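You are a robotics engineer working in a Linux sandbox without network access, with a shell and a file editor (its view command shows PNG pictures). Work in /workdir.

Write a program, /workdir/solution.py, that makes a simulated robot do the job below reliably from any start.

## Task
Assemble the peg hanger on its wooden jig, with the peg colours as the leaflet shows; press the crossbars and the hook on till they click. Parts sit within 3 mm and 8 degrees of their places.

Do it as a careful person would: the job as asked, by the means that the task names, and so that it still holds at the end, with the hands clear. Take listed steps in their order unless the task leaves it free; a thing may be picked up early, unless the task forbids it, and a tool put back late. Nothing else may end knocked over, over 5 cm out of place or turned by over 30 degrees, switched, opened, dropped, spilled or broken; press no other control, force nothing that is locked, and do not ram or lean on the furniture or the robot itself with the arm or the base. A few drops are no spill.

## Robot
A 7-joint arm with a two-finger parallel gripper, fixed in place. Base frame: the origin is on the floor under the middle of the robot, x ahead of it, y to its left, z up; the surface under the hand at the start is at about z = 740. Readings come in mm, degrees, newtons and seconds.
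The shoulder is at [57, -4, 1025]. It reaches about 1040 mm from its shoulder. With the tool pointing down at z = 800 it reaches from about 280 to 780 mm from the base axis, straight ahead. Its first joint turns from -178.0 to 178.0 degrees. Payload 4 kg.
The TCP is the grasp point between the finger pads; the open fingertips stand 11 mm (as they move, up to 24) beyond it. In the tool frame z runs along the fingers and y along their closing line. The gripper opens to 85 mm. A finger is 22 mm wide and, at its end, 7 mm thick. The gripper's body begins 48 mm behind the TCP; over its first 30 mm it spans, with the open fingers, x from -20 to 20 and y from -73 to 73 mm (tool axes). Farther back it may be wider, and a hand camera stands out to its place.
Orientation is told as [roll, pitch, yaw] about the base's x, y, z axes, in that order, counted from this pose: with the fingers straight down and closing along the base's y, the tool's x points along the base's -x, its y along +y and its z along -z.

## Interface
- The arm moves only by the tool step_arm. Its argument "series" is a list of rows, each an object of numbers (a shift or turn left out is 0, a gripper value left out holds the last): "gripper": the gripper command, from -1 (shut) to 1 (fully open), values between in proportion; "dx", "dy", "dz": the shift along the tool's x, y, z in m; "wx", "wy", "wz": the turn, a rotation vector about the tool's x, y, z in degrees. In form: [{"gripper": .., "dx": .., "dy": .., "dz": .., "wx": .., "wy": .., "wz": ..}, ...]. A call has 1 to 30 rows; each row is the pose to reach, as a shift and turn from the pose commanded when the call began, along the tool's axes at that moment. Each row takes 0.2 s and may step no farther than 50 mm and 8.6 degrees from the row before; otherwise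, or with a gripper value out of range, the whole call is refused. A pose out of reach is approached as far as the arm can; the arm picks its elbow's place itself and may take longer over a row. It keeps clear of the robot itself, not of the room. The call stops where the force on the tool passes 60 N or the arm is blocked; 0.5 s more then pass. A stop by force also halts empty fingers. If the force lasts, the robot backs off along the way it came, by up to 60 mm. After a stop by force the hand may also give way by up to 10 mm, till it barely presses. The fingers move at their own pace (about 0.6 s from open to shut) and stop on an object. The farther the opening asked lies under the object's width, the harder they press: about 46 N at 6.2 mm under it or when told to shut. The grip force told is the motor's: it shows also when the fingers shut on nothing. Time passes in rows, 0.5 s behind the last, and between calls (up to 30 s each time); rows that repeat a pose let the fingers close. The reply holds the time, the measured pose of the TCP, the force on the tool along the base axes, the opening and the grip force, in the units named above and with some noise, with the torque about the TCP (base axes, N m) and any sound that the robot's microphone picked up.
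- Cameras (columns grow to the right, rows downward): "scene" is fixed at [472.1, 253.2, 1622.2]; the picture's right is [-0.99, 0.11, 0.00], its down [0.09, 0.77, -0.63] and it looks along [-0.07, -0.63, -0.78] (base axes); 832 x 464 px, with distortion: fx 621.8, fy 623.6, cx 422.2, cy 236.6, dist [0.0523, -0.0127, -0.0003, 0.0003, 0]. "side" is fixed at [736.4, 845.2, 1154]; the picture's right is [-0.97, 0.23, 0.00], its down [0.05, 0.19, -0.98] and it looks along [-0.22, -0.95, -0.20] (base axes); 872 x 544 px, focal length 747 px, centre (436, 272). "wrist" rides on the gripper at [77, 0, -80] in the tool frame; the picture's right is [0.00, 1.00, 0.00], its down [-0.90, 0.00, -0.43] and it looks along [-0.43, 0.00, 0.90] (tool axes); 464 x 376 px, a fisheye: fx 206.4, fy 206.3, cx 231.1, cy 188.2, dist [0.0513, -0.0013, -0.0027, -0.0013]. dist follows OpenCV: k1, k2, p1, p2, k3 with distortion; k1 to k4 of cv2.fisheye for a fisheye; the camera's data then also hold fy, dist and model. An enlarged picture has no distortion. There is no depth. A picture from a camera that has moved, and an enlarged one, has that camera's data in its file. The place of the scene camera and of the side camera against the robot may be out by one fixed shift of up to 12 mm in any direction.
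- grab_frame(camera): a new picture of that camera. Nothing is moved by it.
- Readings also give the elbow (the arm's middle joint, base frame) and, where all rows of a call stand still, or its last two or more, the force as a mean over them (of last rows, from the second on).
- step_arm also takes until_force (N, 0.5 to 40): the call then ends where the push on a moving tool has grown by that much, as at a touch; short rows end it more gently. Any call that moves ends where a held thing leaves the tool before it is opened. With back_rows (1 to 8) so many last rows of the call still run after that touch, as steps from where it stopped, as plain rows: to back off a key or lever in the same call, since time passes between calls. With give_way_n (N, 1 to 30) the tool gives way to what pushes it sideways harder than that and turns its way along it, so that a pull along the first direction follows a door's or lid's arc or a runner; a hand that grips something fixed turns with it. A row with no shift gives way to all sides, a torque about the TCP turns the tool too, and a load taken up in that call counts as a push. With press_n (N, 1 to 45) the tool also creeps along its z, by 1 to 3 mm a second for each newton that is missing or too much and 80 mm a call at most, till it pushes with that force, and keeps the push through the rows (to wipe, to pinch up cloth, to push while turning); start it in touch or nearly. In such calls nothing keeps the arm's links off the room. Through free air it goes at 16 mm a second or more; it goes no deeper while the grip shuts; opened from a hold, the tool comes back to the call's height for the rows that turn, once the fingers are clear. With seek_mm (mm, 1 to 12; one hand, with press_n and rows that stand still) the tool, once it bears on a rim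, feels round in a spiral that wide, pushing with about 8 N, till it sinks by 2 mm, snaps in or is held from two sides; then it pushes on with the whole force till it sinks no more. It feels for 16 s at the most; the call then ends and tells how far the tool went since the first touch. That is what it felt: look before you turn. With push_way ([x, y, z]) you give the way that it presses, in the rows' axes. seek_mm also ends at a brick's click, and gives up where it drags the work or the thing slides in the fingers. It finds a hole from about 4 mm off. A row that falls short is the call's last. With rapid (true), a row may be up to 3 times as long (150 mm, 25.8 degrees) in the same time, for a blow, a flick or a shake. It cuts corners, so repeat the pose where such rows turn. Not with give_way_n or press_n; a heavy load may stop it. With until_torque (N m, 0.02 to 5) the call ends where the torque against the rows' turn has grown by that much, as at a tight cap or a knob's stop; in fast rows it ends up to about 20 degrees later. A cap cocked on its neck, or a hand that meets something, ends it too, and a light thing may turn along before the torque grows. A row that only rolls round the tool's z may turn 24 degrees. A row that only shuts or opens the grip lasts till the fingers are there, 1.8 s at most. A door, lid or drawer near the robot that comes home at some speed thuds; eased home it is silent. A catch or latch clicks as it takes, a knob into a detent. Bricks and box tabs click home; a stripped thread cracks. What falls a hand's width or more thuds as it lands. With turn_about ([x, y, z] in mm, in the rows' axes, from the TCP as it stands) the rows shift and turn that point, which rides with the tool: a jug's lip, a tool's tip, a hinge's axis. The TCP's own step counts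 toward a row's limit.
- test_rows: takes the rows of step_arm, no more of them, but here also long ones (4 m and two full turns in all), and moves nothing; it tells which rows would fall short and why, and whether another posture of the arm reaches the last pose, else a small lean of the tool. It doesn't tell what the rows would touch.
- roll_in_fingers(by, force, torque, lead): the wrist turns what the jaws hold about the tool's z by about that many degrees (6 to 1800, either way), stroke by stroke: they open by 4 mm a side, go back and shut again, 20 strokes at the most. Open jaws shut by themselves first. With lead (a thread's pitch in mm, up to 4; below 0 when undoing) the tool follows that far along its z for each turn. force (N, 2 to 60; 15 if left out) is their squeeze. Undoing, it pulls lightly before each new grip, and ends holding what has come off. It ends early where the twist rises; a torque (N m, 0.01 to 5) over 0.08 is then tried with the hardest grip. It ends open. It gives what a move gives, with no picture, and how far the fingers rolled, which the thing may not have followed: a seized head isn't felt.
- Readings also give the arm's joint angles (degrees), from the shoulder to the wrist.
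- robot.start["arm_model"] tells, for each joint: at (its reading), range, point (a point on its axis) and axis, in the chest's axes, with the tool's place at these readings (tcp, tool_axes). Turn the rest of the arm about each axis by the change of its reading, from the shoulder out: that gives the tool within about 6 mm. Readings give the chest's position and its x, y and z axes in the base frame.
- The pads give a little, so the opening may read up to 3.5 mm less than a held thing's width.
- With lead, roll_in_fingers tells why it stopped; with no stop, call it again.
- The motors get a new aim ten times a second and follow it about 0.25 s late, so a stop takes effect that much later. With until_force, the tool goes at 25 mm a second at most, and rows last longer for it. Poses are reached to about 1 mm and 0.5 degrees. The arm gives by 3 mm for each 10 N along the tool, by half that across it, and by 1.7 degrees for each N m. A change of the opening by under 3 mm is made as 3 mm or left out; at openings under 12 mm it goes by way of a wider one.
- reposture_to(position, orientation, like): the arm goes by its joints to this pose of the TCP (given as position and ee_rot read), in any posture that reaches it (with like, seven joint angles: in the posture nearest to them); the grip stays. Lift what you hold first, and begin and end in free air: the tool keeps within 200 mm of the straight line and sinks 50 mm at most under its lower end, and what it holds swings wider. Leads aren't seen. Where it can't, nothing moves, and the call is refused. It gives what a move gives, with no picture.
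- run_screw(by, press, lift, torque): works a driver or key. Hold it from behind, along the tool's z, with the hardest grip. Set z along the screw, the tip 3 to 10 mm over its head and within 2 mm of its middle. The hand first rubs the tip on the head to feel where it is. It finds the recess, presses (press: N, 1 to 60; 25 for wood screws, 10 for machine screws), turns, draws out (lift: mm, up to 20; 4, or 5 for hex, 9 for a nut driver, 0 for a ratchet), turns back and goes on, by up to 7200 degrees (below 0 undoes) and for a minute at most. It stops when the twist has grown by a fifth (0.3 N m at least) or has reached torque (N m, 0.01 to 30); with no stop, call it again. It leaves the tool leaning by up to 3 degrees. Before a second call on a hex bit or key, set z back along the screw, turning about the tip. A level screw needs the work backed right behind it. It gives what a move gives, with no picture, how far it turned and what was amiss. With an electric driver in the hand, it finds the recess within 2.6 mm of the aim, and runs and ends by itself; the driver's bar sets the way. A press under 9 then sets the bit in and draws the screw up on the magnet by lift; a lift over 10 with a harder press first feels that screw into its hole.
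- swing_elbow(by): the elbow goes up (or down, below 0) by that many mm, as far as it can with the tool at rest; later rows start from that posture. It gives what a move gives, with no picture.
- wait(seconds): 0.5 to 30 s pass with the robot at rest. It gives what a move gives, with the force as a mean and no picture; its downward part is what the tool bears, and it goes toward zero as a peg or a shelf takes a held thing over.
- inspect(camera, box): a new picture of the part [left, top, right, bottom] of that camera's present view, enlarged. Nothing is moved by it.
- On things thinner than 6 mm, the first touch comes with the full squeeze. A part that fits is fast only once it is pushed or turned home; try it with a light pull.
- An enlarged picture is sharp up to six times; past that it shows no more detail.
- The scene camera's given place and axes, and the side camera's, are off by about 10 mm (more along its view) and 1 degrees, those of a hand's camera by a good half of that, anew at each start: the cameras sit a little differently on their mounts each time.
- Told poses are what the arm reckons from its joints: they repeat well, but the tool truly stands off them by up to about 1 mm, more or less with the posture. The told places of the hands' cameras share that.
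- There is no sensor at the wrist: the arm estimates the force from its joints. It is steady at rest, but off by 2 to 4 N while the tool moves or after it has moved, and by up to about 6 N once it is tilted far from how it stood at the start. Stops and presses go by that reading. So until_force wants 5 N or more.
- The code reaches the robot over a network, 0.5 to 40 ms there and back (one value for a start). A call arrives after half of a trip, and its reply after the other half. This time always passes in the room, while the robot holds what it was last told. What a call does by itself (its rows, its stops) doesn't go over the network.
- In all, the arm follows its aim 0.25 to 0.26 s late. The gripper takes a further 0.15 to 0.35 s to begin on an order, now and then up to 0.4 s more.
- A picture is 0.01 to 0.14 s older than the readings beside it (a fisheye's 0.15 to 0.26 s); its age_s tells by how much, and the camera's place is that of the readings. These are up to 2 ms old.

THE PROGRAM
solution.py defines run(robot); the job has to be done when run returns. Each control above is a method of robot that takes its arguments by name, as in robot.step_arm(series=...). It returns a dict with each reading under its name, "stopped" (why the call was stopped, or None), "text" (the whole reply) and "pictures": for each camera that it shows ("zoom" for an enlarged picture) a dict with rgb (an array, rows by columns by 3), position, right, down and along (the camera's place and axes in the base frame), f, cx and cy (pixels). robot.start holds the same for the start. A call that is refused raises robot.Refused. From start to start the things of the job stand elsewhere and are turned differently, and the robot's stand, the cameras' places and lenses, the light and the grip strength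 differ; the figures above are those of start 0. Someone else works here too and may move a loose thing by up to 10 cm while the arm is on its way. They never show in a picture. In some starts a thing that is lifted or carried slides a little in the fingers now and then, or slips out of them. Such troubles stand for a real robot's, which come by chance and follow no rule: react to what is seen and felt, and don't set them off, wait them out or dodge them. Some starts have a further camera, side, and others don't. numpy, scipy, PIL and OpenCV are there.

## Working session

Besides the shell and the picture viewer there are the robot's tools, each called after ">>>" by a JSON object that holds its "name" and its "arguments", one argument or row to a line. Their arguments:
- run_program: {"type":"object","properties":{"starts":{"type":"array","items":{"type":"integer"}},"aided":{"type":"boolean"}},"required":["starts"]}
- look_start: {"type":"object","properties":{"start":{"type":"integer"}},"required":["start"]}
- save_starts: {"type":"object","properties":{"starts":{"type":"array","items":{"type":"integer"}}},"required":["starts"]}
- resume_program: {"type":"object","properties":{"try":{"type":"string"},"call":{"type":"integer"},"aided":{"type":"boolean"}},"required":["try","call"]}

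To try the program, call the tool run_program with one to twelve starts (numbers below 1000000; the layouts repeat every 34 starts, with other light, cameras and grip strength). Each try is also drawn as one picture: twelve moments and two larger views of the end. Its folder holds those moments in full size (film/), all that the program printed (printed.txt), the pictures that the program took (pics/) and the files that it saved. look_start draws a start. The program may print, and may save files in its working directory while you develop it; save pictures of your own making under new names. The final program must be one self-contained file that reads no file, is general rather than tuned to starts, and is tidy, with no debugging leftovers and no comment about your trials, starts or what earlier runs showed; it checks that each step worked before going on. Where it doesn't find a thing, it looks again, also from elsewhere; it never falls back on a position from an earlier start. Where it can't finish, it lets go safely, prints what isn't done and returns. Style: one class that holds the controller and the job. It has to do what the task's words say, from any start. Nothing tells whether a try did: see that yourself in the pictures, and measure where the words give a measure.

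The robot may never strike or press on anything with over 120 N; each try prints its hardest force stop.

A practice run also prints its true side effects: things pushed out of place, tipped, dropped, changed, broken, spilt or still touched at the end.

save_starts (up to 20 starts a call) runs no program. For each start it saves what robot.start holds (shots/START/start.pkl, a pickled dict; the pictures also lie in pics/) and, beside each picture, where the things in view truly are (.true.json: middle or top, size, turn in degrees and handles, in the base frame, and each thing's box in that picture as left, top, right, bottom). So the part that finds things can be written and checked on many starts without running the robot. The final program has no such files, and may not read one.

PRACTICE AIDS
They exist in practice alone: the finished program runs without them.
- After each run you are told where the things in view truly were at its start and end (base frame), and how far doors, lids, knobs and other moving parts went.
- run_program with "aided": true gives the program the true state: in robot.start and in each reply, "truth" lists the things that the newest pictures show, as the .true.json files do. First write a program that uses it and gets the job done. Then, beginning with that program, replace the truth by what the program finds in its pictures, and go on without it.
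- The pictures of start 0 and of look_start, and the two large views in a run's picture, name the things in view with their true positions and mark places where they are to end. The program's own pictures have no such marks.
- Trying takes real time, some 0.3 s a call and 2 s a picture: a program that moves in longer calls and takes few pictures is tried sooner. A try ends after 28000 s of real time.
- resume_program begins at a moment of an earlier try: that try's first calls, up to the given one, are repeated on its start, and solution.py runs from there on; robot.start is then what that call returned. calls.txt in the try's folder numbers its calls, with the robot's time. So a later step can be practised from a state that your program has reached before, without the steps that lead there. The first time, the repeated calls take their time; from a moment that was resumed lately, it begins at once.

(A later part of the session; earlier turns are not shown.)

```bash
cd /workdir && cat src/b_move.py src/c_see.py
```

```text
class Assembler:
    """The controller of the arm, and the job that it does.

    Poses are kept in the jig's frame: its origin is on the table under the middle of the jig,
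    x runs to the left along the spine and y toward the robot.
    """

    def __init__(self, robot):
        self.robot, self.mount, self.balance = robot, MOUNT, np.ones(3, np.float32)
        self.origin = pose(Z * TABLE_HEIGHT)
        joints = robot.start["arm_model"]["point"]
        self.shoulder = np.add(robot.start["chest position"], (*joints[0][:2], joints[1][2]))
        self.fixtures, self.things, self.failed_grips = {}, [], []
        self.table = self.leaflet = self.rack = self.held = self.grip = None
        self.clicked, self.held_width, self.idle_push = False, 0.0, 0.0
        self.note(robot.start)
        self.aim = self.tool

    # ------------------------------------------------------------------------------ moving

    def note(self, reply):
        """Takes over the readings of a reply."""
        tool = pose(reply["position"])
        tool[:3, :3] = Rotation.from_euler("xyz", reply["ee_rot"], degrees=True).as_matrix()
        self.tool = inv(self.origin) @ tool @ TOOL_DOWN
        self.joints, self.opening = reply["joint angles"], reply["opening"]
        self.push = reply["wrist_force"][2]
        for sound in re.findall("snap|click|pop", str(reply.get("heard"))):
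            self.clicked = sound != "pop"
        return reply["stopped"]

    def step(self, poses, opening=None, **options):
        """Leads the tool through the poses; tells why it was stopped, if it was.

        Rows count from the pose last commanded, which is kept track of as the aim.
        """
        for first in range(0, len(poses), 24):
            rows = []
            for m in poses[first:first + 24]:
                local = inv(self.aim) @ m
                values = [*local[:3, 3] / 1000, *turn_of(local)]
                rows.append(dict(zip(("dx", "dy", "dz", "wx", "wy", "wz"), map(float, values))))
                if opening is not None:
                    rows[-1]["gripper"] = float(np.clip(opening / 42.5 - 1, -1, 1))
            stopped, self.aim = self.note(self.robot.step_arm(series=rows, **options)), m
            if stopped or distance(self.tool, m) > 45:
                self.aim = self.tool
                return stopped or "out of reach"
        return None

    def move(self, poses, opening=None):
        """Moves through free air and learns from where the arm comes to rest.

        A large error is a lasting offset of the aim, a small one mostly the joints' friction.
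        """
        stopped = self.step(poses + poses[-1:] * 2, opening)
        if stopped:
            raise Trouble(f"the arm was stopped on its way ({stopped})")
        error = np.append(self.tool[:3, 3] - self.aim[:3, 3], turn_of(self.tool @ inv(self.aim)))
        gains = np.clip(abs(error) / (1.6, 1.6, 1.6, 1, 1, 1), 0.35, 1)
        self.aim, self.idle_push = nudged(self.aim, gains * error, self.aim[:3, 3]), self.push

    def posture(self, tool):
        """The arm at a tool pose, elbow up: its bearing and span, and the wrist's three joints."""
        tool = self.origin @ tool
        line = tool[:3, 3] - tool[:3, 2] * HAND_LENGTH - self.shoulder
        span = norm(line)
        along = (UPPER_ARM ** 2 - FOREARM ** 2 + span ** 2) / (2 * span)
        up = unit(Z * span ** 2 - line * line[2]) * np.sqrt(max(UPPER_ARM ** 2 - along ** 2, 0))
        forearm = unit(line * (1 - along / span) - up)
        bend_axis = forearm @ tool[:3, :2]
        return SimpleNamespace(bearing=np.degrees(np.arctan2(line[1], line[0])), span=span,
                               twist=slant(unit(np.cross(forearm, tool[:3, 2])), unit(np.cross(Z, line))),
                               bend=slant(forearm, tool[:3, 2]),
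                               roll=np.degrees(np.arctan2(bend_axis[1], bend_axis[0])))

    def reaches(self, tool):
        arm = self.posture(tool)
        return arm.span < 727 and arm.twist < 100 and 27 < arm.bend < 112 and abs(arm.roll) < 165

    def drawn_in(self, tool):
        """The tool pose, shifted toward the robot as far as the arm needs."""
        inward = unit((apply(inv(self.origin), self.shoulder) - tool[:3, 3]) * (1, 1, 0))
        while self.posture(tool).span > 720 and norm((self.origin @ tool)[:2, 3]) > 350:
            tool = pose(inward * 10) @ tool
        return tool

    def line(self, start, end, stride=42.0):
        """Poses from start to end, turning the way round that the last joint allows."""
        leans = [unit(np.cross(-Z, m[:3, 2])) * slant(m[:3, 2], -Z) for m in (start, end)]
        yaws = [angle(Y, (pose(turn=-lean) @ m)[:3, 1], Z) for lean, m in zip(leans, (start, end))]
        arms = [self.posture(m) for m in (start, end)]
        turn = yaws[1] - yaws[0]
        allowed = arms[1].roll + arms[1].bearing - arms[0].roll - arms[0].bearing
        if norm(turn_of(inv(start) @ end)) < 10:
            allowed = 0
        turn += 360 * round((allowed - turn) / 360)
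        count = max(distance(start, end) / stride,
                    (abs(turn) + norm(leans[1] - leans[0])) / min(7.0, stride / 3))
        return [pose(start[:3, 3] * (1 - t) + end[:3, 3] * t, leans[0] * (1 - t) + leans[1] * t)
                @ pose(turn=Z * (yaws[0] + turn * t)) @ TOOL_DOWN
                for t in np.linspace(0, 1, int(count) + 2)[1:]]

    def obstacles(self, *but):
        things = [moved(thing.pose, thing.kind.boxes) for thing in self.things
                  if not any(thing is other for other in (self.held, *but))]
        return np.vstack([NO_BOXES, *self.fixtures.values(), *things])

    def body(self, opening):
        """The hand with what it holds, as boxes in the tool's frame."""
        held = moved(self.grip, self.held.kind.boxes) if self.held else NO_BOXES
        return np.vstack([HAND_BOXES, finger_boxes(opening), held])

    def travel(self, target, opening=None):
        """Takes the hand up, over everything and down to a pose in free air."""
        body, obstacles = self.body(max(self.opening, opening or 0)), self.obstacles()
        headroom = 15 + max([95] + [apply(thing.pose, thing.kind.points)[:, 2].max()
                                    for thing in self.things if thing is not self.held])

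        def aloft(tool, shift=(0, 0, 0)):
            lowest = corners(moved(tool, body))[..., 2].min()
            return self.drawn_in(pose(shift) @ raised(tool, max(0, headroom - lowest)))

        def path(stops, stride):
            return [m for a, b in zip([self.aim] + stops, stops) if not np.allclose(a, b)
                    for m in self.line(a, b, stride)]

        def room(poses):
            return min([12] + [gap(moved(m, body), obstacles) for m in poses])

        def merit(stops):
            poses = path(stops, 18)
            return min(enough, room(poses)) - 4 * any(self.posture(m).bend < 25 for m in poses)

        if distance(self.aim, target) < 3 and norm(turn_of(inv(self.aim) @ target)) < 3:
            return self.move([target], opening)
        if gap(moved(target, self.body(opening or self.opening)), obstacles) < -2:
            raise Trouble("no room for the hand")
        if self.awkward() and distance(self.aim, HOME) > 10:
            self.move(path([aloft(self.aim), pose(HOME[:3, 3] - self.aim[:3, 3]) @ self.aim], 42))
            self.straighten(HOME)
        up, over = aloft(self.aim), aloft(target)
        routes = [[up, over, target]] + [
            [up, aloft(upright(up), shift), aloft(upright(over), shift), over, target]
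            for shift in ((0, 0, 0), (0, 0, 40), (0, 70, 20), (0, 150, 50), (80, 150, 50))]
        enough = room([self.aim, target]) - 1
        route = max(routes, key=merit)
        if room(path(route, 18)) < min(enough, 1):
            raise Trouble("no free way for the hand")
        self.move(path(route, 42) + [target], opening)
        if distance(self.tool, target) > 2:
            self.settle(target)

    def settle(self, target, tolerance=2.0):
        """Moves straight to a pose nearby, and again if the error is beyond the tolerance."""
        for _ in range(3):
            self.move(self.line(self.aim, target, 20))
            if distance(self.tool, target) + norm(turn_of(inv(self.tool) @ target)) < tolerance:
                return
        if distance(self.tool, target) > max(2.5, tolerance):
            raise Trouble("the arm does not reach its aim")

    def feel(self, *legs):
        """Moves slowly along legs, each a pose and a stride; tells whether something was met."""
        poses = [self.aim]
        for target, stride in legs:
            poses += self.line(poses[-1], target, stride)
        stopped = self.step(poses[1:] + [target] * 2, until_force=8)
        return bool(stopped) or distance(self.tool, target) > 2.2

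    def set_fingers(self, opening):
        self.step([self.aim] * 3, opening)

    def awkward(self):
        """Whether the elbow has swung far aside or the wrist has flipped over."""
        return (abs(self.joints[2]) > 60 or min(self.joints[1], self.joints[5]) < 0
                or abs(self.joints[6] - self.posture(self.tool).roll) > 70)

    def straighten(self, target):
        """Goes to a pose in free air by the joints, into the plain posture."""
        arm, goal = self.posture(target), self.origin @ target @ TOOL_DOWN
        self.note(self.robot.reposture_to(
            position=goal[:3, 3].tolist(),
            orientation=Rotation.from_matrix(goal[:3, :3]).as_euler("xyz", degrees=True).tolist(),
            like=[float(v) for v in (arm.bearing, 25, 0, 70, 0, arm.bend, arm.roll)]))
        self.aim = self.tool

    # ------------------------------------------------------------------------------ seeing

    def view_of(self, picture, on_hand=True):
        """A picture with its camera; a hand picture keeps the pose of the tool instead."""
        camera = inv(self.origin) @ frame(picture["position"], picture["down"], picture["along"])
        view = SimpleNamespace(rgb=picture["rgb"] * self.balance, f=picture["f"], maps={},
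                               centre=np.array([picture["cx"], picture["cy"]]), camera=camera,
                               tool=None, opening=self.opening)
        if on_hand:
            view.tool = camera @ inv(MOUNT)
            view.tool[:3, 3] = self.tool[:3, 3]
        return view

    def camera_of(self, view):
        return view.camera if view.tool is None else view.tool @ self.mount

    @staticmethod
    def pixels(view, seen):
        """Where points given in the camera's frame fall in the picture."""
        return seen[..., :2] / np.maximum(seen[..., 2:], 1) * view.f + view.centre

    @staticmethod
    def coloured(view, colour):
        if colour not in view.maps:
            view.maps[colour] = colour_map(view.rgb, colour)
        return view.maps[colour]

    def look(self, points, margin=8.0):
        """An enlarged hand picture that takes in these points and a margin round them."""
        lens = self.robot.start["pictures"]["wrist"]
        height, width = lens["rgb"].shape[:2]
        points = (np.asarray(points)[:, None] + CORNERS * margin).reshape(-1, 3)
        seen = apply(inv(self.tool @ self.mount), points)
        off_axis = np.maximum(norm(seen[:, :2], axis=1), 1e-6)
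        theta = np.minimum(np.arctan2(off_axis, seen[:, 2]), np.radians(50))
        spots = seen[:, :2] * (lens["f"] * theta * (1 + lens["dist"][0] * theta ** 2)
                               / off_axis)[:, None] + (lens["cx"], lens["cy"])
        middle, half = (spots.min(0) + spots.max(0)) / 2, np.maximum(np.ptp(spots, axis=0) / 2, 30)
        box = np.clip([*(middle - half), *(middle + half)], 0, [width, height] * 2)
        reply = self.robot.inspect(camera="wrist", box=[int(v) for v in box])
        return self.view_of(reply["pictures"]["zoom"])

    def outline(self, kind, m, view, screens):
        """Points on the thing's visible outline, their pixels and their outward directions."""
        camera = self.camera_of(view)
        to_camera = inv(camera) @ m
        pieces = []
        for solid in kind.solids:
            points, seen = solid.points, apply(to_camera, solid.points)
            if seen[:, 2].min() < 20:
                continue
            spots = self.pixels(view, seen)
            order = cv2.convexHull(spots.astype(np.float32), returnPoints=False)[:, 0]
            sides = np.roll(spots[order], -1, 0) - spots[order]
            lengths = norm(sides, axis=1) + 1e-9
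            outward = sides[:, ::-1] * (1, -1) / lengths[:, None]
            marks = np.arange(1.0, lengths.sum(), max(4.0, lengths.sum() / 400))
            side = np.searchsorted(np.cumsum(lengths), marks)
            if kind.top_edges_only:
                axis = abs(m[2, :3]).argmax()
                on_top = (points[order, axis] - solid.place[axis, 3]) * m[2, axis] > 0
                wanted = (on_top & np.roll(on_top, -1))[side]
                marks, side = marks[wanted], side[wanted]
            share = ((marks - np.cumsum(lengths)[side]) / lengths[side] + 1)[:, None]
            samples = points[order][side] * (1 - share) + points[np.roll(order, -1)][side] * share
            pieces.append((samples, outward[side], outward, (outward * spots[order]).sum(1)))
        if not pieces:
            return np.zeros((0, 3)), np.zeros((0, 2)), np.zeros((0, 2))
        points, normals = (np.vstack([piece[k] for piece in pieces]) for k in (0, 1))
        spots = self.pixels(view, apply(to_camera, points))
        outer = np.all([((spots + 2 * normals) @ outward.T - offsets).max(1) > 0
                        for _, _, outward, offsets in pieces], axis=0)
        rims = apply(to_camera, kind.rims)
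        near = np.diff(norm(rims, axis=2))[:, 0] > 0.04
        ways = np.diff(self.pixels(view, rims[near]), axis=1)[:, 0]
        points = np.vstack([points[outer], kind.rims[near, 0]])
        normals = np.vstack([normals[outer], ways / norm(ways, axis=1, keepdims=True)])
        spots = self.pixels(view, apply(to_camera, points))
        keep = ((spots > 4) & (spots < np.array(view.rgb.shape[1::-1]) - 5)).all(1)
        if view.tool is not None:
            screens = np.vstack([screens, moved(view.tool, finger_boxes(view.opening))])
            _, y, z = apply(inv(view.tool) @ m, points).T  # Between the fingers it is too dark.
            keep &= (abs(y) > view.opening / 2 + 4) | (z > tip_reach(view.opening) - 10)
        eye, places = camera[:3, 3], apply(m, points)
        keep &= (1 - free_share(eye, places, screens)) * norm(places - eye, axis=1) < 2.5
        if kind is CROSSBAR:  # White doesn't show in front of the leaflet.
            keep &= free_share(eye, eye + 5 * (places - eye), self.fixtures["leaflet"][:1]) == 1
        return points[keep], spots[keep], normals[keep]

    def edges(self, view, colour, spots, normals, reach):
        """Looks across an outline for the edge where the colour ends; gives offset and success."""
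        steps = np.arange(-reach - 4, reach + 4.1, 0.5, dtype=np.float32)
        across = spots[:, None] + normals[:, None] * steps[:, None]
        along = (normals[:, ::-1] * (1, -1))[:, None]

        def profile(image):
            return sum(cv2.remap(image, (across + k * along).astype(np.float32), None,
                                 cv2.INTER_LINEAR, borderMode=cv2.BORDER_REPLICATE)
                       for k in (-1.5, 0, 1.5)) / 3

        slope = 2 * norm(gaussian_filter1d(profile(view.rgb), 1.6, axis=1, order=1), axis=2)
        share = profile(self.coloured(view, colour))
        drop = share[:, 2:-14] - share[:, 14:-2]
        before, peak, after = slope[:, 7:-9], slope[:, 8:-8], slope[:, 9:-7]
        is_edge = (peak >= before) & (peak > after) & (peak > 3) & (drop > 0.15)
        merit = is_edge * np.sqrt(peak) * drop * (1 - 0.5 * abs(steps[8:-8]) / reach)
        best = np.arange(len(spots)), merit.argmax(1)
        bend = np.minimum(before[best] - 2 * peak[best] + after[best], -1e-6)
        return steps[8:-8][best[1]] + (before[best] - after[best]) / (4 * bend), merit[best] > 0

    def fit(self, kind, guess, views, spread, screens, reach=5.0, axes=np.eye(4), calibrate=False):
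        """Fits the thing's outline to the views; gives its pose and how well they bear it out.

        That support is the share of the outline that lies on edges, in the weakest direction.
        spread tells how far the guess may be off, in shifts and turns along the given axes.
        With calibrate, the camera's place on the hand is fitted too.
        """
        local, mount = inv(axes) @ guess, self.mount
        pivot = apply(local, kind.middle)
        spread = np.array([*spread, 0.3] + [6, 6, 6, 0.7, 0.7, 0.7] * calibrate, float)

        def place(x):
            if calibrate:
                self.mount = mount @ pose(x[7:10], x[10:])
            return axes @ nudged(local, x, pivot)

        def misses(x, found):
            m = place(x)
            return np.concatenate([
                ((self.pixels(view, apply(inv(self.camera_of(view)) @ m, points)) - targets)
                 * normals).sum(1) + x[6] for view, points, targets, normals, _ in found])

        x, support = np.zeros(len(spread)), 0.0
        for span in np.geomspace(reach, 0.6, 3 + int(np.log2(reach))):
            m, found, total = place(x), [], 2 * np.eye(2)
            for view in views:
                points, spots, normals = self.outline(kind, m, view, screens)
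                if len(points) < 8:
                    continue
                scale = view.f / np.median(apply(inv(self.camera_of(view)) @ m, points)[:, 2])
                offsets, good = self.edges(view, kind.colour, spots, normals,
                                           int(max(3, span * scale)))
                targets = spots + normals * offsets[:, None]
                found.append((view, points[good], targets[good], normals[good],
                              np.full(good.sum(), max(scale, 2.5))))
                total += normals.T @ normals
            if sum(len(entry[1]) for entry in found) < 15:
                return place(np.zeros(len(spread))), 0.0
            scales = np.concatenate([entry[4] for entry in found])
            for width in (span / 2, span / 4, span / 4):
                miss = misses(x, found)
                slopes = np.column_stack([(misses(x + 0.01 * step, found) - miss) / 0.01
                                          for step in np.eye(len(x))])
                weights = 1 / (1 + (miss / scales / width) ** 2) / (0.4 * scales) ** 2
                x -= np.linalg.solve((slopes.T * weights) @ slopes + np.diag(spread ** -2),
                                     (slopes.T * weights) @ miss + x / spread ** 2)
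            borne = np.vstack([entry[3] for entry in found])[abs(misses(x, found)) < 0.5 * scales]
            support = np.linalg.eigvals(inv(total) @ (borne.T @ borne + np.eye(2))).real.min()
        return place(x), support

    def screen(self, views, screens, decoys=NO_BOXES):
        """Notes for each pixel the height below which the screens hide what lies there.

        Pixels that show a decoy, which has the colour that is sought, tell nothing at all.
        """
        for view in views:
            camera, size = self.camera_of(view), view.rgb.shape[1::-1]
            columns, rows = np.meshgrid(*(np.linspace(1, n - 2, n // 3) for n in size))
            rays = np.dstack([(np.dstack([columns, rows]) - view.centre) / view.f, rows * 0 + 1])
            eye, ends = camera[:3, 3], apply(camera, 3000 * rays.reshape(-1, 3))
            fingers = NO_BOXES if view.tool is None else moved(view.tool, finger_boxes(view.opening))
            shares = free_share(eye, ends, np.vstack([grown(screens, 1.5), fingers]))
            heights = np.where(shares < 1, eye[2] + shares * (ends[:, 2] - eye[2]), -100)
            heights[free_share(eye, ends, grown(decoys, 1.5)) < 1] = 1000
            view.floor = cv2.resize(np.float32(heights.reshape(rows.shape)), size,
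                                    interpolation=cv2.INTER_NEAREST)

    def evidence(self, views, colour, area):
        """For each cell of an area, the share of the views reaching it that show that colour."""
        votes, voters = np.zeros((2, *area.size[::-1]), np.float32)
        for view in views:
            lens = np.array([[view.f, 0, view.centre[0]], [0, view.f, view.centre[1]], [0, 0, 1]])
            cells = lens @ (inv(self.camera_of(view)) @ area.origin)[:3] * (*area.step, 1)
            for level in range(area.size[2]):
                clear = np.float32(view.floor < area.origin[2, 3] + level * area.step[2] + 4)
                plane = np.column_stack([cells[:, :2], cells[:, 3] + level * cells[:, 2]])
                for layer, total in ((self.coloured(view, colour) * clear, votes), (clear, voters)):
                    total[level] += cv2.warpPerspective(layer, plane, tuple(area.size[:2]),
                                                        flags=cv2.INTER_LINEAR | cv2.WARP_INVERSE_MAP)
        return votes / np.maximum(voters, min(len(views), 1.6))

    @staticmethod
    def best_match(kind, volume, area, turns):
        """The pose at which the thing's colour pattern fits the evidence best, and its score.

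        turns lists orientations, each with a handicap; lying on the table earns a small bonus.
        """
        cells = np.argwhere(volume > 0.55)[:, ::-1]
        cells = cells[::max(1, len(cells) // 30000)]
        limit = np.array(area.size) - 1

        def sample(spots):
            inside = np.clip(spots, 0, limit)
            return volume[inside[..., 2], inside[..., 1], inside[..., 0]]

        best = -1.0, None
        for turn, handicap in turns:
            on, off = (np.rint(apply(turn, points - kind.on[0]) / area.step).astype(int)
                       for points in (kind.on, kind.off))
            left = cells[sample(cells + on[1]) > 0.3]
            left = left[sample(left + on[-1]) > 0.2]
            if not len(left):
                continue
            scores = (sample(left[:, None] + on).mean(1) - 0.7 * sample(left[:, None] + off).mean(1)
                      - handicap)
            lowest = left[:, 2] * area.step[2] + apply(turn, kind.points - kind.on[0])[:, 2].min()
            scores -= 0.06 * (lowest > 9) + 0.03 * np.maximum(-lowest - 4, 0)
            k = scores.argmax()
            if scores[k] > best[0]:
                best = scores[k], area.origin @ pose(left[k] * area.step) @ turn @ pose(-kind.on[0])
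        return best

    @staticmethod
    def turns_of(kind, leans=(0,)):
        """The orientations in which to search for a thing."""
        long_axis = np.eye(3)[np.ptp(kind.points, axis=0).argmax()]
        turns = []
        for rest in kind.rests:
            hinge = unit(np.cross(apply(rest, long_axis), Z))
            for lean in leans if hinge.any() else (0,):
                turns += [(pose(turn=Z * yaw) @ pose(turn=hinge * lean) @ rest, 0.08 * (lean != 0))
                          for yaw in range(0, 360, 5)]
        return turns
```

```bash
cd /workdir && cat src/d_survey.py src/e_plan.py
```

```text
    # ------------------------------------------------------------------------------ surveying

    def look_from(self, eye, heading, lean, points=None):
        """Takes the camera to a place and looks at the points, or else at all that lies below."""
        for less in range(0, 30, 5):
            tool = pose(turn=Z * heading) @ TOOL_DOWN @ pose(turn=Y * (lean - less))
            tool[:3, 3] = eye - apply(tool, MOUNT[:3, 3])
            if self.posture(tool).bend > 28 and self.posture(tool).twist < 100:
                break
        tool, walls = self.drawn_in(tool), self.fixtures.get("walls", NO_BOXES)
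        while gap(moved(tool, self.body(85)), walls) < 20:
            tool = pose(10 * unit((Y * 100 - tool[:3, 3]) * (1, 1, 0))) @ tool
        self.travel(tool, 85)
        if points is None:
            points = (self.tool @ MOUNT)[:3, 3] * (1, 1, 0) + grid((-190, 190), (-190, 190), [0])
        return self.look(points)

    def move_frame(self, m):
        self.origin, self.tool, self.aim = self.origin @ m, inv(m) @ self.tool, inv(m) @ self.aim

    def spot_jig(self, view, area):
        """Moves the frame to the jig if the view shows it."""
        view.rgb = view.rgb * white_balance(view.rgb)
        self.screen([view], NO_BOXES)
        volume = self.evidence([view], "wood", area)
        score, m = self.best_match(JIG, volume, area, self.turns_of(JIG))
        if score < 0.45:
            return False
        m[2, 3] = 0
        if (apply(inv(self.origin), self.shoulder) - m[:3, 3]) @ m[:3, 1] < 0:
            m = m @ pose(turn=Z * 180)
        self.move_frame(m)
        return True

    def measure_jig(self):
        """Looks at the jig from close by and calibrates the hand camera on it."""
        self.fixtures["leaflet"] = boxes([block(300, (-20, 0), (0, 320))], pose(Y * -70, X * 30))
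        if self.awkward() or not self.reaches(self.tool):
            self.straighten(HOME)
        view = self.look_from((0, 60, 380), 90, 15, grid((-200, 200), (-140, 140), [0]))
        self.balance = self.balance * white_balance(view.rgb)
        if not self.spot_jig(view, space((-250, -200, 8), (250, 200, 8), (2.5, 2.5, 5))):
            return False
        self.fixtures["jig"] = JIG_BOXES
        views = [self.look_from(eye, heading, lean, JIG.points) for eye, heading, lean in (
            ((0, 10, 310), 90, 15), ((-15, 20, 240), 0, 25), ((-95, 20, 225), 0, -12),
            ((0, -30, 235), 90, 0), ((95, 20, 225), 180, -12), ((15, 20, 240), 180, 25))]
        m, support = self.fit(JIG, np.eye(4), views, (10, 10, 8, 0.01, 0.01, 3), NO_BOXES, 16,
                              calibrate=True)
        self.move_frame(m)
        return support > 0.55

    def find_jig(self):
        """Finds the jig in the scene camera's picture, or else by looking round with the hand."""
        around = space((-300, -950, 8), (950, 950, 8), (5, 5, 5))
        for bearing in (None, -45, 0, 45, -90, 90):
            self.move_frame(inv(self.origin) @ pose(Z * TABLE_HEIGHT))
            self.fixtures, self.mount = {}, MOUNT
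            if bearing is None:
                view = self.view_of(self.robot.start["pictures"]["scene"], on_hand=False)
            else:
                tool = pose(turn=Z * bearing) @ pose(LOOKOUT, Z * 180) @ TOOL_DOWN @ pose(turn=Y * 25)
                self.straighten(tool)
                view = self.look(apply(tool, grid((-300, 100), (-350, 350), [350])))
            if self.spot_jig(view, around) and self.measure_jig():
                return
        raise Trouble("the jig is not to be seen")

    def overview(self, shift=(0, 0, 0)):
        """Pictures that together show the whole table."""
        return [self.look_from(np.add(eye, shift), 90, 25) for eye in (
            (330, 60, 330), (380, -130, 330), (200, -70, 330), (130, 70, 330), (-40, -70, 330),
            (-110, 70, 330), (-200, -120, 330), (-310, -140, 330), (-300, 60, 330))]

    def find_table(self, views):
        """Measures the table top; walls stand along its far side and its right end."""
        area = space((-520, -400, 0), (640, 260, 0), (4, 4, 4))
        top = self.evidence(views, "brown", area)[0] > 0.5
        columns, rows = (np.flatnonzero(top.mean(axis) > 0.16) for axis in (0, 1))
        if min(len(columns), len(rows)) < 60:
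            raise Trouble("the table cannot be made out")
        self.table = apply(area.origin, [(4 * columns[k], 4 * rows[k], 0) for k in (0, -1)])[:, :2]
        x, y = self.table[0]
        self.fixtures["walls"] = boxes([block((x - 100, x), 1500, (0, 900)),
                                        block(1500, (y - 100, y), (0, 900))])

    def find_leaflet(self, views):
        area = space((-420, -260, 4), (420, -40, 4), (3, 3, 4))
        turns = [(pose(turn=Z * yaw) @ LEAFLET.rests[0], 0) for yaw in range(-20, 21)]
        score, m = self.best_match(LEAFLET, self.evidence(views, "white", area), area, turns)
        if score < 0.4:
            raise Trouble("the leaflet is not to be seen")
        m[2, 3] = 0
        self.leaflet = self.fit(LEAFLET, m, views, (10, 6, 0.01, 1, 0.01, 2), JIG_BOXES, 12)[0]
        stand = self.leaflet @ pose(turn=X * -30)
        self.fixtures["leaflet"] = np.vstack([
            boxes([block(212, (-30, 1), (0, 308))], self.leaflet),
            boxes([block(212, (-190, -30), (0, 40)), block(212, (-190, -90), (0, 150))], stand)])

    def read_leaflet(self):
        """The peg colours of the leaflet's view from above, by crossbar and by hole."""
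        places = list(itertools.product(BAR_PLACES, PEG_PLACES))
        marks = apply(self.leaflet, [PANEL_MIDDLE + PANEL_SCALE * np.array([x, 0, -y])
                                     for x, y in places])
        for shift in ((0, 0, 0), (60, 20, 20), (-60, 20, 20)):
            view = self.look_from(marks.mean(0) + (0, 90, 200) + shift, 90, 35, marks)
            maps = [cv2.blur(self.coloured(view, colour), (5, 5)) for colour in PEGS]
            to_camera, readings = inv(self.camera_of(view)), []
            for offset in grid(range(-12, 13), [0], range(-8, 9)):
                spots = self.pixels(view, apply(to_camera, marks + self.leaflet[:3, :3] @ offset))
                columns, rows = np.clip(spots, 0, np.array(maps[0].shape[::-1]) - 1).astype(int).T
                readings.append(np.array([image[rows, columns] for image in maps]))
            reading = max(readings, key=lambda shares: shares.max(0).sum())
            if reading.max(0).min() > 0.3 and (np.bincount(reading.argmax(0)) == 4).all():
                return dict(zip(places, (list(PEGS.values())[k] for k in reading.argmax(0))))
        raise Trouble("the leaflet cannot be read")

    def find_rack(self, views):
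        area = space((*self.table[0], 70), (*self.table[1], 70))
        self.screen(views, self.fixtures["leaflet"])
        volume = self.evidence(views, "pegs", area)
        turns = [(pose(turn=Z * yaw), 0) for yaw in range(-90, 90, 2)]
        score, m = self.best_match(RACK, volume, area, turns)
        if score < 0.5:
            raise Trouble("the rack is not to be seen")
        self.rack = self.fit(RACK, m, views, RESTING, JIG_BOXES)[0]
        self.fixtures["rack"] = moved(self.rack, RACK_BOXES)

    def missing(self, kind):
        return PARTS[kind.name][1] - sum(thing.kind is kind for thing in self.things)

    def floor_under(self, point):
        plates = [(JIG_BOXES[6], 8), (self.fixtures["rack"][0], 6)]
        return max([0] + [height for box, height in plates
                          if (abs(box[2:4] @ (point - box[0])) < box[1, :2]).all()])

    def identify(self, kind, guess, views):
        """Measures a thing from a rough pose; gives it with the support that the views lend it."""
        screens = self.obstacles()
        m, support = max((self.fit(kind, guess @ variant, views, LOOSE, screens)
                          for variant in kind.variants), key=lambda result: result[1])
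        flat = rested(kind, m, self.floor_under(apply(m, kind.middle)))
        if norm(apply(flat, kind.points) - apply(m, kind.points), axis=1).max() < 5:
            flat, flat_support = self.fit(kind, flat, views, RESTING, screens, 3)
            if flat_support > 0.7 * support:
                return Thing(kind, flat, RESTING), support
        return Thing(kind, m, LOOSE), support

    def search(self, kind, volume, area, views):
        """Adds the things of a kind that the evidence shows."""
        def erase(thing):
            for box in corners(boxes(thing.kind.solids, thing.pose, 5)):
                cells = apply(inv(area.origin), box)[:, :2] / area.step[:2]
                cv2.fillConvexPoly(left, cv2.convexHull(np.rint(cells).astype(np.int32)), 0)

        left = np.ones(volume.shape[1:], np.float32)
        for _ in range(self.missing(kind) + 4):
            for leans in ((0,), (0, -8, 8, -16, 16, -26, 26, -40, 40, -60, 60)):
                score, m = self.best_match(kind, volume * left, area, self.turns_of(kind, leans))
                if score > 0.75:
                    break
            if score < 0.3:
                return
            thing, support = self.identify(kind, m, views)
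            erase(thing)
            floors = np.vstack([self.obstacles(), TABLE])
            if support > 0.35 and abs(gap(moved(thing.pose, kind.boxes), floors)) < 9:
                self.things.append(thing)
            if not self.missing(kind):
                return

    def find_parts(self, views):
        """Finds all parts that are neither seated nor in the hand."""
        self.things = [thing for thing in self.things if thing.seated or thing is self.held]
        for socket in SOCKETS:
            m = self.rack @ pose(socket)
            head = space(apply(m, (-3, -3, 64)), apply(m, (-3, -3, 64)) + (6, 6, 0))
            share, peg = max(((self.evidence(views, colour, head).mean(), peg)
                              for colour, peg in PEGS.items()), key=lambda result: result[0])
            if share > 0.55 and self.missing(peg):
                self.things.append(Thing(peg, m, RESTING))
        area = space((*self.table[0], 3), (*self.table[1] + (170, 50), 111))
        for kind, _ in PARTS.values():
            if self.missing(kind):
                decoys = [moved(thing.pose, thing.kind.boxes) for thing in self.things
                          if thing.kind.colour == kind.colour]
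                self.screen(views, self.obstacles(),
                            np.vstack([self.fixtures["leaflet"][:1], *decoys]))
                self.search(kind, self.evidence(views, kind.colour, area), area, views)

    def survey(self):
        """Looks over the whole table, from other places too if something is not found."""
        for shift in ((0, 0, 0), (45, 35, -30), (-50, -30, -15)):
            views = self.overview(shift)
            self.screen(views, NO_BOXES)
            try:
                if self.rack is None:
                    self.find_table(views)
                self.find_leaflet(views)
                if self.rack is None:
                    self.find_rack(views)
            except Trouble as trouble:
                print(trouble)
                continue
            self.find_parts(views)
            if not any(self.missing(kind) for kind, _ in PARTS.values()):
                return
        if self.rack is None:
            raise Trouble("the workplace cannot be made out")

    # ------------------------------------------------------------------------------ planning

    def strain(self, tool, opening, obstacles, own):
        """What speaks against bringing the hand to a pose; infinite where it cannot be done."""
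        way = [tool, backed(tool, HOVER), raised(tool, 45)]
        if slant(tool[:3, 2], -Z) > 61 or not all(self.reaches(m) for m in way):
            return np.inf
        fingers = finger_boxes(opening)
        hand = np.vstack([fingers, grown(HAND_BOXES, 4)])
        if corners(moved(tool, hand))[..., 2].min() < 0.2 or gap(moved(tool, fingers), own, 1) < 0.5:
            return np.inf
        rooms = []
        for m in way + [backed(tool, d) for d in (4, 15, 35)] + [raised(tool, 20)]:
            rooms.append(gap(moved(m, hand), obstacles, 5))
            if rooms[-1] < 0.2:
                return np.inf
        arm = self.posture(tool)
        return (5 * (5 - min(rooms[1:])) + 0.3 * max(0, arm.span - 695)
                + 0.2 * max(0, abs(arm.roll) - 125) + 0.5 * max(0, 40 - arm.bend))

    def grips(self, thing, m, twists):
        """The grips that can be had on the thing at m, the best first."""
        kind, obstacles, grips = thing.kind, self.obstacles(thing), []
        for site, side, tilt, (skew, lean) in itertools.product(kind.sites, (1, -1), TILTS, twists):
            slope = abs(m[2, :3] @ site.across)
            if slope > (0.35 if twists is SQUARE else 0.72) or abs(tilt) > site.most_tilt \
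                    or (abs(lean) > 4 and site.width not in range(12, 17)):
                continue
            grip = SimpleNamespace(site=site, side=side, tilt=tilt, skew=skew, lean=lean)
            grip.opening = min(85, site.opening + 0.4 * abs(skew) - 3 * (twists is TWISTED))
            tool = gripping(m, grip)
            grip.cost = (site.cost + 0.5 * abs(tilt) + abs(skew) + 2 * abs(lean) + 50 * slope
                         + self.strain(tool, grip.opening, obstacles, moved(m, kind.boxes)))
            if grip.cost < np.inf:
                grip.cost += 20 * sum(distance(tool, failed) + norm(turn_of(inv(tool) @ failed)) < 20
                                      for failed in self.failed_grips)
                grip.hold = held_by(tool, m, site)
                grips.append(grip)
        return sorted(grips, key=lambda grip: grip.cost)

    def plans(self, thing, grips, targets):
        """For each target that can be had, the best of the grips to take the thing there."""
        obstacles = self.obstacles(thing)
        plans = []
        for target, handicap in targets:
            best = SimpleNamespace(cost=np.inf)
            for grip in grips:
                if grip.cost + handicap >= best.cost:
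                    break
                cost = grip.cost + handicap + self.strain(
                    target @ inv(grip.hold), grip.site.width + RELEASE, obstacles, NO_BOXES)
                if cost < best.cost:
                    best = SimpleNamespace(**{**vars(grip), "cost": cost, "target": target})
            plans += [best] * bool(best.cost < np.inf)
        return sorted(plans, key=lambda plan: plan.cost)

    def stopovers(self, thing, rest):
        """Poses in free places of the table, each with a handicap for the lack of room."""
        kind = thing.kind
        obstacles = np.vstack([self.obstacles(thing), grown(HANGER, 10)])
        low, high = self.table[0] + 40, self.table[1] - 40
        spots = []
        for x, y in itertools.product(*(np.arange(b, a, -20) for a, b in zip(low, high))):
            room = gap(boxes([block(1, 1, (0, 150))], pose((x, y, 0))), obstacles, 110)
            span = self.posture(pose((x, y, 60)) @ TOOL_DOWN).span
            risk = (110 - room) + max(0, span - 580) + 2 * max(0, y - high[1] + 60)
            spots.append((0.2 * risk, x, y))
        chosen, targets = [], []
        for handicap, x, y in sorted(spots):
            if len(targets) > 36 or any(np.hypot(x - a, y - b) < 70 for a, b in chosen):
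                continue
            chosen.append((x, y))
            for yaw in range(0, 360, 30):
                m = rested(kind, pose((x, y, 0), Z * yaw) @ rest @ pose(-kind.middle), 0)
                points = apply(m, kind.points)[:, :2]
                if (points > low - 30).all() and (points < high + 30).all() \
                        and gap(moved(m, kind.boxes), obstacles) > 14:
                    targets.append((m, handicap))
        return targets

    def direct(self, thing, m, seats):
        """The ways to take the thing from m straight to a seat, with the hand nearly upright."""
        return [plan for plan in self.plans(thing, self.grips(thing, m, SQUARE), seats)
                if slant(plan.target[:3, 2], m[:3, 2]) < 30]

    def detour(self, thing, grips, seats, rests):
        """A move to a free place of the table from which the thing can go on to its seat."""
        for number, rest in enumerate(rests):
            for plan in self.plans(thing, grips, self.stopovers(thing, rest))[:8]:
                if self.direct(thing, plan.target, seats) or self.detour(
                        thing, self.grips(thing, plan.target, SQUARE), seats, rests[:min(number, 1)]):
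                    return plan
        return None
```

```bash
cd /workdir && cat src/f_handle.py src/z_end.py
```

```text
    # ------------------------------------------------------------------------------ handling

    def measure(self, thing, spread, reach=5.0, view=None, guess=None):
        """The thing's pose as seen from where the hand is now."""
        guess = thing.pose if guess is None else guess
        view = view or self.look(apply(guess, thing.kind.points))
        screens = np.vstack([self.obstacles(thing), moved(self.tool, self.body(self.opening))])
        m, support = self.fit(thing.kind, guess, [view], spread, screens, reach)
        if support < 0.4:
            raise Trouble(f"the {thing.kind.name} is not where it should be")
        return m

    def check_hold(self):
        name = self.held.kind.name
        if self.opening < 1.8:
            self.held = None
            raise Trouble(f"the {name} is not in the fingers")
        if not -5.5 < self.opening - self.held_width < 3:
            raise Trouble(f"the {name} is askew in the fingers")

    def measure_grip(self, spread=IN_FINGERS, also=np.zeros((0, 3))):
        """Looks how the held thing sits in the fingers now; the view also takes in other points."""
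        self.check_hold()
        kind, expected = self.held.kind, self.tool @ self.grip
        view = self.look(np.vstack([apply(expected, kind.points), also]), 12)
        view.opening -= 2
        axes = frame(self.tool[:3, 3], self.tool[:3, 1], -Z)
        m, support = self.fit(kind, expected, [view], spread, NO_BOXES, 4, axes)
        if support < 0.6:
            pads = apply(self.tool, Z * 20)
            slides = [pose(shift) @ spun(pads, axes[:3, 1] * turn) @ expected
                      for shift in (0 * Z, -8 * Z, 10 * axes[:3, 0], -10 * axes[:3, 0])
                      for turn in (0, -8, 8, -18, 18, -32, 32)]
            fits = [self.fit(kind, slid, [view], SLID, NO_BOXES, 6, axes) for slid in slides]
            best = max(fits, key=lambda result: result[1] - 0.015 * norm(
                apply(result[0] @ inv(expected), pads) - pads))
            if best[1] > support + 0.2:
                m, support = best
        if support < 0.35:
            raise Trouble(f"the {kind.name} cannot be made out in the fingers")
        self.grip = inv(self.tool) @ m
        return view

    def pick(self, thing, plan):
        """Grips and lifts a thing; where the fingers come near its floor, they feel for it."""
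        kind, site = thing.kind, plan.site
        self.travel(backed(gripping(thing.pose, plan), HOVER), plan.opening)
        thing.pose = self.measure(thing, thing.spread)
        tool = gripping(thing.pose, plan)
        self.failed_grips.append(tool)
        floors = np.vstack([self.obstacles(thing), TABLE])
        doubt = 1.2 if thing.spread is RESTING else 6
        touches = gap(moved(backed(tool, -doubt), finger_boxes(site.width + 1)), floors, 1) < 0
        self.settle(backed(tool, HOVER - 10), 1.2)
        met = self.feel((backed(tool, 10), 5), (backed(tool, -(doubt + 3) * touches), 2))
        short = (inv(self.tool) @ tool)[2, 3]
        if short > 2.5:
            raise Trouble(f"the fingers met something near the {kind.name}")
        if met or touches:
            lift = short + 0.5 + tip_reach(site.width) - tip_reach(plan.opening)
            self.settle(backed(tool, lift * met), 1.0)
        self.set_fingers(0)
        if not max(site.width - 5.5, 3) < self.opening < site.width + 3:
            self.set_fingers(max(plan.opening, self.opening + RELEASE))
            raise Trouble(f"the fingers have missed the {kind.name}")
        self.held, self.held_width = thing, self.opening
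        self.grip = held_by(self.tool, thing.pose, site)
        self.move(self.line(self.aim, raised(self.aim, 40), 10))
        self.check_hold()
        self.failed_grips.pop()

    def let_go(self):
        """Opens the fingers a little and backs away from the held thing."""
        self.held.pose, self.held = self.tool @ self.grip, None
        self.set_fingers(max(self.opening, self.held_width) + RELEASE)
        near, far = backed(self.tool, 12), backed(self.tool, HOVER)
        self.move(self.line(self.aim, near, 6) + self.line(near, far, 20))

    def lower(self, target, height):
        """Lowers the held thing from that height till it rests on the table, and lets go."""
        thing = self.held
        self.feel((raised(target, height) @ inv(self.grip), 4),
                  (raised(target, -3.5) @ inv(self.grip), 1.5))
        self.step(self.line(self.aim, raised(self.tool, -0.3), 20) * 2)
        self.let_go()
        thing.pose, thing.spread = rested(thing.kind, thing.pose, 0), RESTING

    def set_down(self, target):
        self.travel(raised(target, 30) @ inv(self.grip))
        self.measure_grip()
        self.settle(raised(target, 15) @ inv(self.grip), 1.2)
        self.lower(target, 5)

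    def press(self, most):
        """Pushes down harder and harder till a click is heard or that force is reached."""
        for _ in range(14):
            if self.clicked or self.push - self.idle_push > most:
                break
            if self.step([raised(self.aim, -1.5)] + [raised(self.aim, -3)] * 2):
                break
        self.step(self.line(self.aim, raised(self.tool, -1.5), 8))

    def press_home(self, kind, seat):
        """Pushes a thing down into its seat with the fingertips, hard if it has to click."""
        place = seat @ pose(Z * kind.shoulder)
        tools = [backed(frame(place[:3, 3], side * place[:3, 1], -Z), tip_reach(kind.straddle))
                 for side in (1, -1)]
        tool = min(tools, key=lambda m: abs(self.posture(m).roll))
        self.travel(backed(tool, HOVER), kind.straddle)
        self.settle(backed(tool, HOVER - 5), 1.2)
        self.feel((backed(tool, 15 + kind.drop), 5), (backed(tool, -3 if kind.clicks else 1), 2))
        self.press(48 if kind.clicks else 0)
        self.move(self.line(self.aim, backed(tool, HOVER), 20))

    def gauge(self, seat):
        """Touches the crossbar with the held peg, over a post, to learn how low its tip hangs.

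        Gives a view of the tip and of the crossbar's end.
        """
        side = np.sign(seat[1, 3])
        spot = raised(pose(Y * (side * POST - seat[1, 3])) @ seat, PEG_SHANK)
        self.travel(raised(spot, 16) @ inv(self.grip))
        self.measure_grip()
        self.settle(raised(spot, 9) @ inv(self.grip))
        if not self.feel((raised(spot, -12) @ inv(self.grip), 1.5)):
            raise Trouble("the peg does not touch the crossbar")
        peg = self.tool @ self.grip
        ray = peg[:3, 3] - (self.tool @ self.mount)[:3, 3]
        self.grip = inv(self.tool) @ pose(ray * (spot[2, 3] - peg[2, 3]) / ray[2]) @ peg
        self.move(self.line(self.aim, raised(spot, 5) @ inv(self.grip), 8))
        return self.measure_grip(GAUGED, [spot[:3, 3] + Y * side * (BAR_REACH - POST)])

    def aim_at(self, step, seat):
        """Measures the held thing and what it is to go on; gives how far that has shifted."""
        base, view = step.on.thing, None
        if step.kind.drop:
            view = self.gauge(seat)
        else:
            self.travel(raised(seat, step.kind.entry + 16) @ inv(self.grip))
            self.measure_grip()
        return self.measure(base, IN_JIG, 3, view) @ inv(base.pose)

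    def lies_level(self, bar, m):
        view = self.look(apply(m, bar.kind.points))
        screens = np.vstack([self.obstacles(bar), moved(self.tool, self.body(self.opening))])
        m, support = self.fit(bar.kind, m, [view], (0.4, 0.4, 1, 3, 0.1, 0.3), screens, 3)
        return support > 0.4 and slant(m[:3, 2]) < 1.6

    def seek(self):
        """Feels round on a rim for the opening; tells whether the held thing has sunk in."""
        rim = self.tool[2, 3]
        self.step([self.aim] * 2, press_n=9, seek_mm=3)
        return self.tool[2, 3] < rim - 2

    def insert(self, step, seat):
        """Brings the held thing into its seat, aiming anew each time that it meets a rim.

        A push on the rim of an outer hole would tip the hanger over long before it is felt,
        so there the crossbar is looked at as soon as the peg's tip is in.
        """
        kind, base = step.kind, step.on.thing

        def tool(height):
            return raised(target, height) @ inv(self.grip)

        def enters():
            if abs(seat[1, 3]) > POST:
                return all(not self.feel((tool(kind.entry - depth), 1.2))
                           and self.lies_level(base, shift @ base.pose) for depth in (1.4, 3.6))
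            return not self.feel((tool(kind.entry - 4), 1.2)) or (kind.clicks and self.seek())

        for miss in ((0, 0), (0, 0), (1, 0), (-1, 0), (0, 1), (0, -1)):
            shift = self.aim_at(step, seat)
            target = pose((*miss, 0)) @ shift @ seat
            self.settle(tool(kind.entry + 4), 1.0)
            self.clicked = False
            if enters():
                target[:2, 3] = (self.tool @ self.grip)[:2, 3] if kind.clicks else target[:2, 3]
                height = min(kind.drop + 5, (self.tool @ self.grip)[2, 3] - target[2, 3])
                self.feel((tool(height), 3), (tool(kind.drop or -2.5), 1.5))
                if self.clicked or (self.tool @ self.grip)[2, 3] - target[2, 3] < kind.drop + 4.5:
                    return target
            self.move(self.line(self.aim, tool(kind.entry + 16), 3))
        raise Trouble(f"the {kind.name} does not go into its seat")

    def reseat(self, spine, m):
        """Lifts the hanger, whose spine has shifted to m, and sets it back into the cradles."""
        seat, places = spine.pose, [(thing, thing.pose) for thing in self.things if thing.seated]
        try:
            for thing, place in places:
                thing.pose, thing.spread = m @ inv(seat) @ place, LOOSE
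            grips = self.grips(spine, m, SQUARE)
            if not grips:
                raise Trouble("there is no way to take the hanger")
            self.pick(spine, grips[0])
            self.settle(raised(seat, 16) @ inv(self.grip), 1.0)
            self.feel((raised(seat, -6) @ inv(self.grip), 1.5))
            self.press(0)
        finally:
            if self.held:
                self.let_go()
            for thing, place in places:
                thing.pose = place

    def put_away(self):
        """Lays the held thing down in a free place, without relying on how it is held."""
        thing, obstacles = self.held, self.obstacles()

        def cost(option):
            tool = option[0] @ inv(self.grip)
            return (min(self.strain(tool, self.opening + RELEASE, obstacles, NO_BOXES), 200)
                    + 4 * slant(tool[:3, 2], -Z) + 1000 * (not self.reaches(tool)) + option[1])

        target = min((option for rest in thing.kind.rests
                      for option in self.stopovers(thing, rest)), key=cost)[0]
        self.travel(raised(target, 50) @ inv(self.grip))
        self.lower(target, 5)

    # ------------------------------------------------------------------------------ the job

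    def steps(self, colours):
        """The leaflet's steps: the kind of part, its seat and the step that it builds on."""
        def step(kind, seat, on):
            return SimpleNamespace(kind=kind, seat=seat, on=on, thing=None, tries=0)

        jig = SimpleNamespace(thing=Thing(JIG, np.eye(4), RESTING))
        spine = step(SPINE, pose(Z * CRADLE_FLOOR), jig)
        level = CRADLE_FLOOR + SPINE_HEIGHT
        bars = {x: step(CROSSBAR, pose((x, 0, level), Z * 90), spine) for x in BAR_PLACES}
        pegs = [step(kind, pose((x, y, level + BAR_HEIGHT - PEG_SHANK)), bars[x])
                for (x, y), kind in sorted(colours.items(), key=lambda item: (
                    list(PEGS).index(item[1].colour), item[0][1]))]
        return [spine, *bars.values(), *pegs, step(HOOK, pose(Z * (level + BAR_HEIGHT)), spine)]

    @staticmethod
    def seats(step):
        return [(raised(step.seat, step.kind.drop) @ turn, 0) for turn in step.kind.likes]

    def move_aside(self, thing, seats):
        for twists in (SQUARE, TWISTED):
            grips = self.grips(thing, thing.pose, twists)
            plan = self.detour(thing, grips, seats, thing.kind.rests)
            if plan:
                self.pick(thing, plan)
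                return self.set_down(plan.target)
        raise Trouble(f"there is no way to take the {thing.kind.name}")

    def fetch(self, step):
        """Picks up a part, by way of the table if it lies the wrong way; gives its seat."""
        kind, seats = step.kind, self.seats(step)
        for _ in range(4):
            loose = [thing for thing in self.things if thing.kind is kind and not thing.seated]
            if not loose:
                raise Trouble(f"no {kind.name} is to be found")
            ways = [(plan, thing) for thing in loose
                    for plan in self.direct(thing, thing.pose, seats)]
            if ways:
                plan, thing = min(ways, key=lambda way: way[0].cost + 2 * room_to_hanger(way[1]))
                self.pick(thing, plan)
                return raised(plan.target, -kind.drop)
            self.move_aside(loose[0], seats)
        raise Trouble(f"the {kind.name} cannot be turned the right way")

    def height_over(self, thing, place):
        return self.measure(thing, SEATED, guess=place)[2, 3] - place[2, 3]

    def do(self, step):
        """Carries out a step and makes sure, by its click or by a look, that its part is home."""
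        kind, seat = step.kind, self.fetch(step)
        thing, place, seen_home = self.held, self.insert(step, seat), False
        try:
            if not kind.drop:
                self.press(28 if kind.clicks and norm(self.grip[:2, 3]) < 30 else 0)
            self.let_go()
            if not self.clicked:
                seen_home = self.height_over(thing, place) < 3 and not kind.clicks
                if not seen_home and kind is not SPINE:
                    self.press_home(kind, place)
                    seen_home = not kind.clicks and self.height_over(thing, place) < 4.5
        finally:
            if self.clicked or seen_home:
                thing.pose, thing.seated, step.thing = seat, True, thing
        if not step.thing:
            raise Trouble(f"the {kind.name} is not home")

    def review(self, steps):
        """Looks at the hanger from several sides, sets it right and strikes out parts astray."""
        def locate(thing, *shifts):
            m, support = max((self.fit(thing.kind, shift @ thing.pose, views, LOOSE,
                                       self.obstacles(thing), 3 + len(shifts))
                              for shift in (np.eye(4), *shifts)), key=lambda result: result[1])
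            errors = (apply(m, thing.kind.on) - apply(thing.pose, thing.kind.on)) * (1, 1, 0.6)
            return m, support, norm(errors, axis=1).mean()

        spine, joined = steps[0].thing, any(step.thing and step.kind.clicks for step in steps)
        if not spine:
            return
        for attempt in range(4):
            views = [self.look_from(eye, heading, lean, corners(HANGER)[0]) for eye, heading, lean in (
                ((-70, 30, 345), 0, 15), ((0, 20, 345), 90, 20), ((70, 30, 345), 180, 15))]
            m, support, off = locate(spine, *(pose(Y * y, Z * turn) for y in (-12, 0, 12)
                                              for turn in (-6, 6)))
            if not joined or (support > 0.3 and off < 2.5):
                break
            if attempt == 3 or support < 0.3:
                raise Trouble("the hanger is out of the jig")
            self.reseat(spine, m)
        for step in steps:
            if step.thing and (step.kind.drop or not joined):
                _, support, off = locate(step.thing)
                if support < 0.2 or off > 5:
                    print(f"a {step.kind.name} is out of its seat")
                    step.thing.seated, step.thing = False, None

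    def free_hand(self):
        """Gets the hand out of touch, and empty."""
        self.move(self.line(self.aim, self.drawn_in(raised(self.tool, 60)), 10))
        if self.held and self.opening > 1.8:
            self.put_away()
        self.held = None

    def work(self, steps):
        """Does what is still to do; small parts that the hanger would cover are first moved."""
        for step in steps:
            for thing in self.things:
                if thing.kind is step.kind and thing.kind.small and step.tries < 2 \
                        and not (step.thing or thing.seated) and room_to_hanger(thing) < 25:
                    step.tries += 1
                    self.move_aside(thing, self.seats(step))
        for step in steps:
            if step.on.thing and not step.thing and step.tries < TRIES:
                step.tries += 1
                self.do(step)

    def assemble(self):
        self.find_jig()
        self.survey()
        steps = self.steps(self.read_leaflet())
        for setbacks in range(SETBACKS):
            try:
                if setbacks:
                    self.free_hand()
                    self.review(steps)
                    self.survey()
                self.work(steps)
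                self.review(steps)
            except (Trouble, self.robot.Refused) as trouble:
                print(trouble)
                continue
            if all(step.thing or step.tries >= TRIES or not step.on.thing for step in steps):
                break
        return [step.kind.name for step in steps if not step.thing]

    def run(self):
        try:
            left = self.assemble()
        except (Trouble, self.robot.Refused) as trouble:
            left = [f"the whole hanger ({trouble})"]
        if not left:
            print("The hanger is assembled.")
            return
        print("Not done:", ", ".join(left))
        try:
            self.free_hand()
        except (Trouble, self.robot.Refused) as trouble:
            print(trouble)
            self.set_fingers(self.opening + RELEASE)


def run(robot):
    Assembler(robot).run()
```

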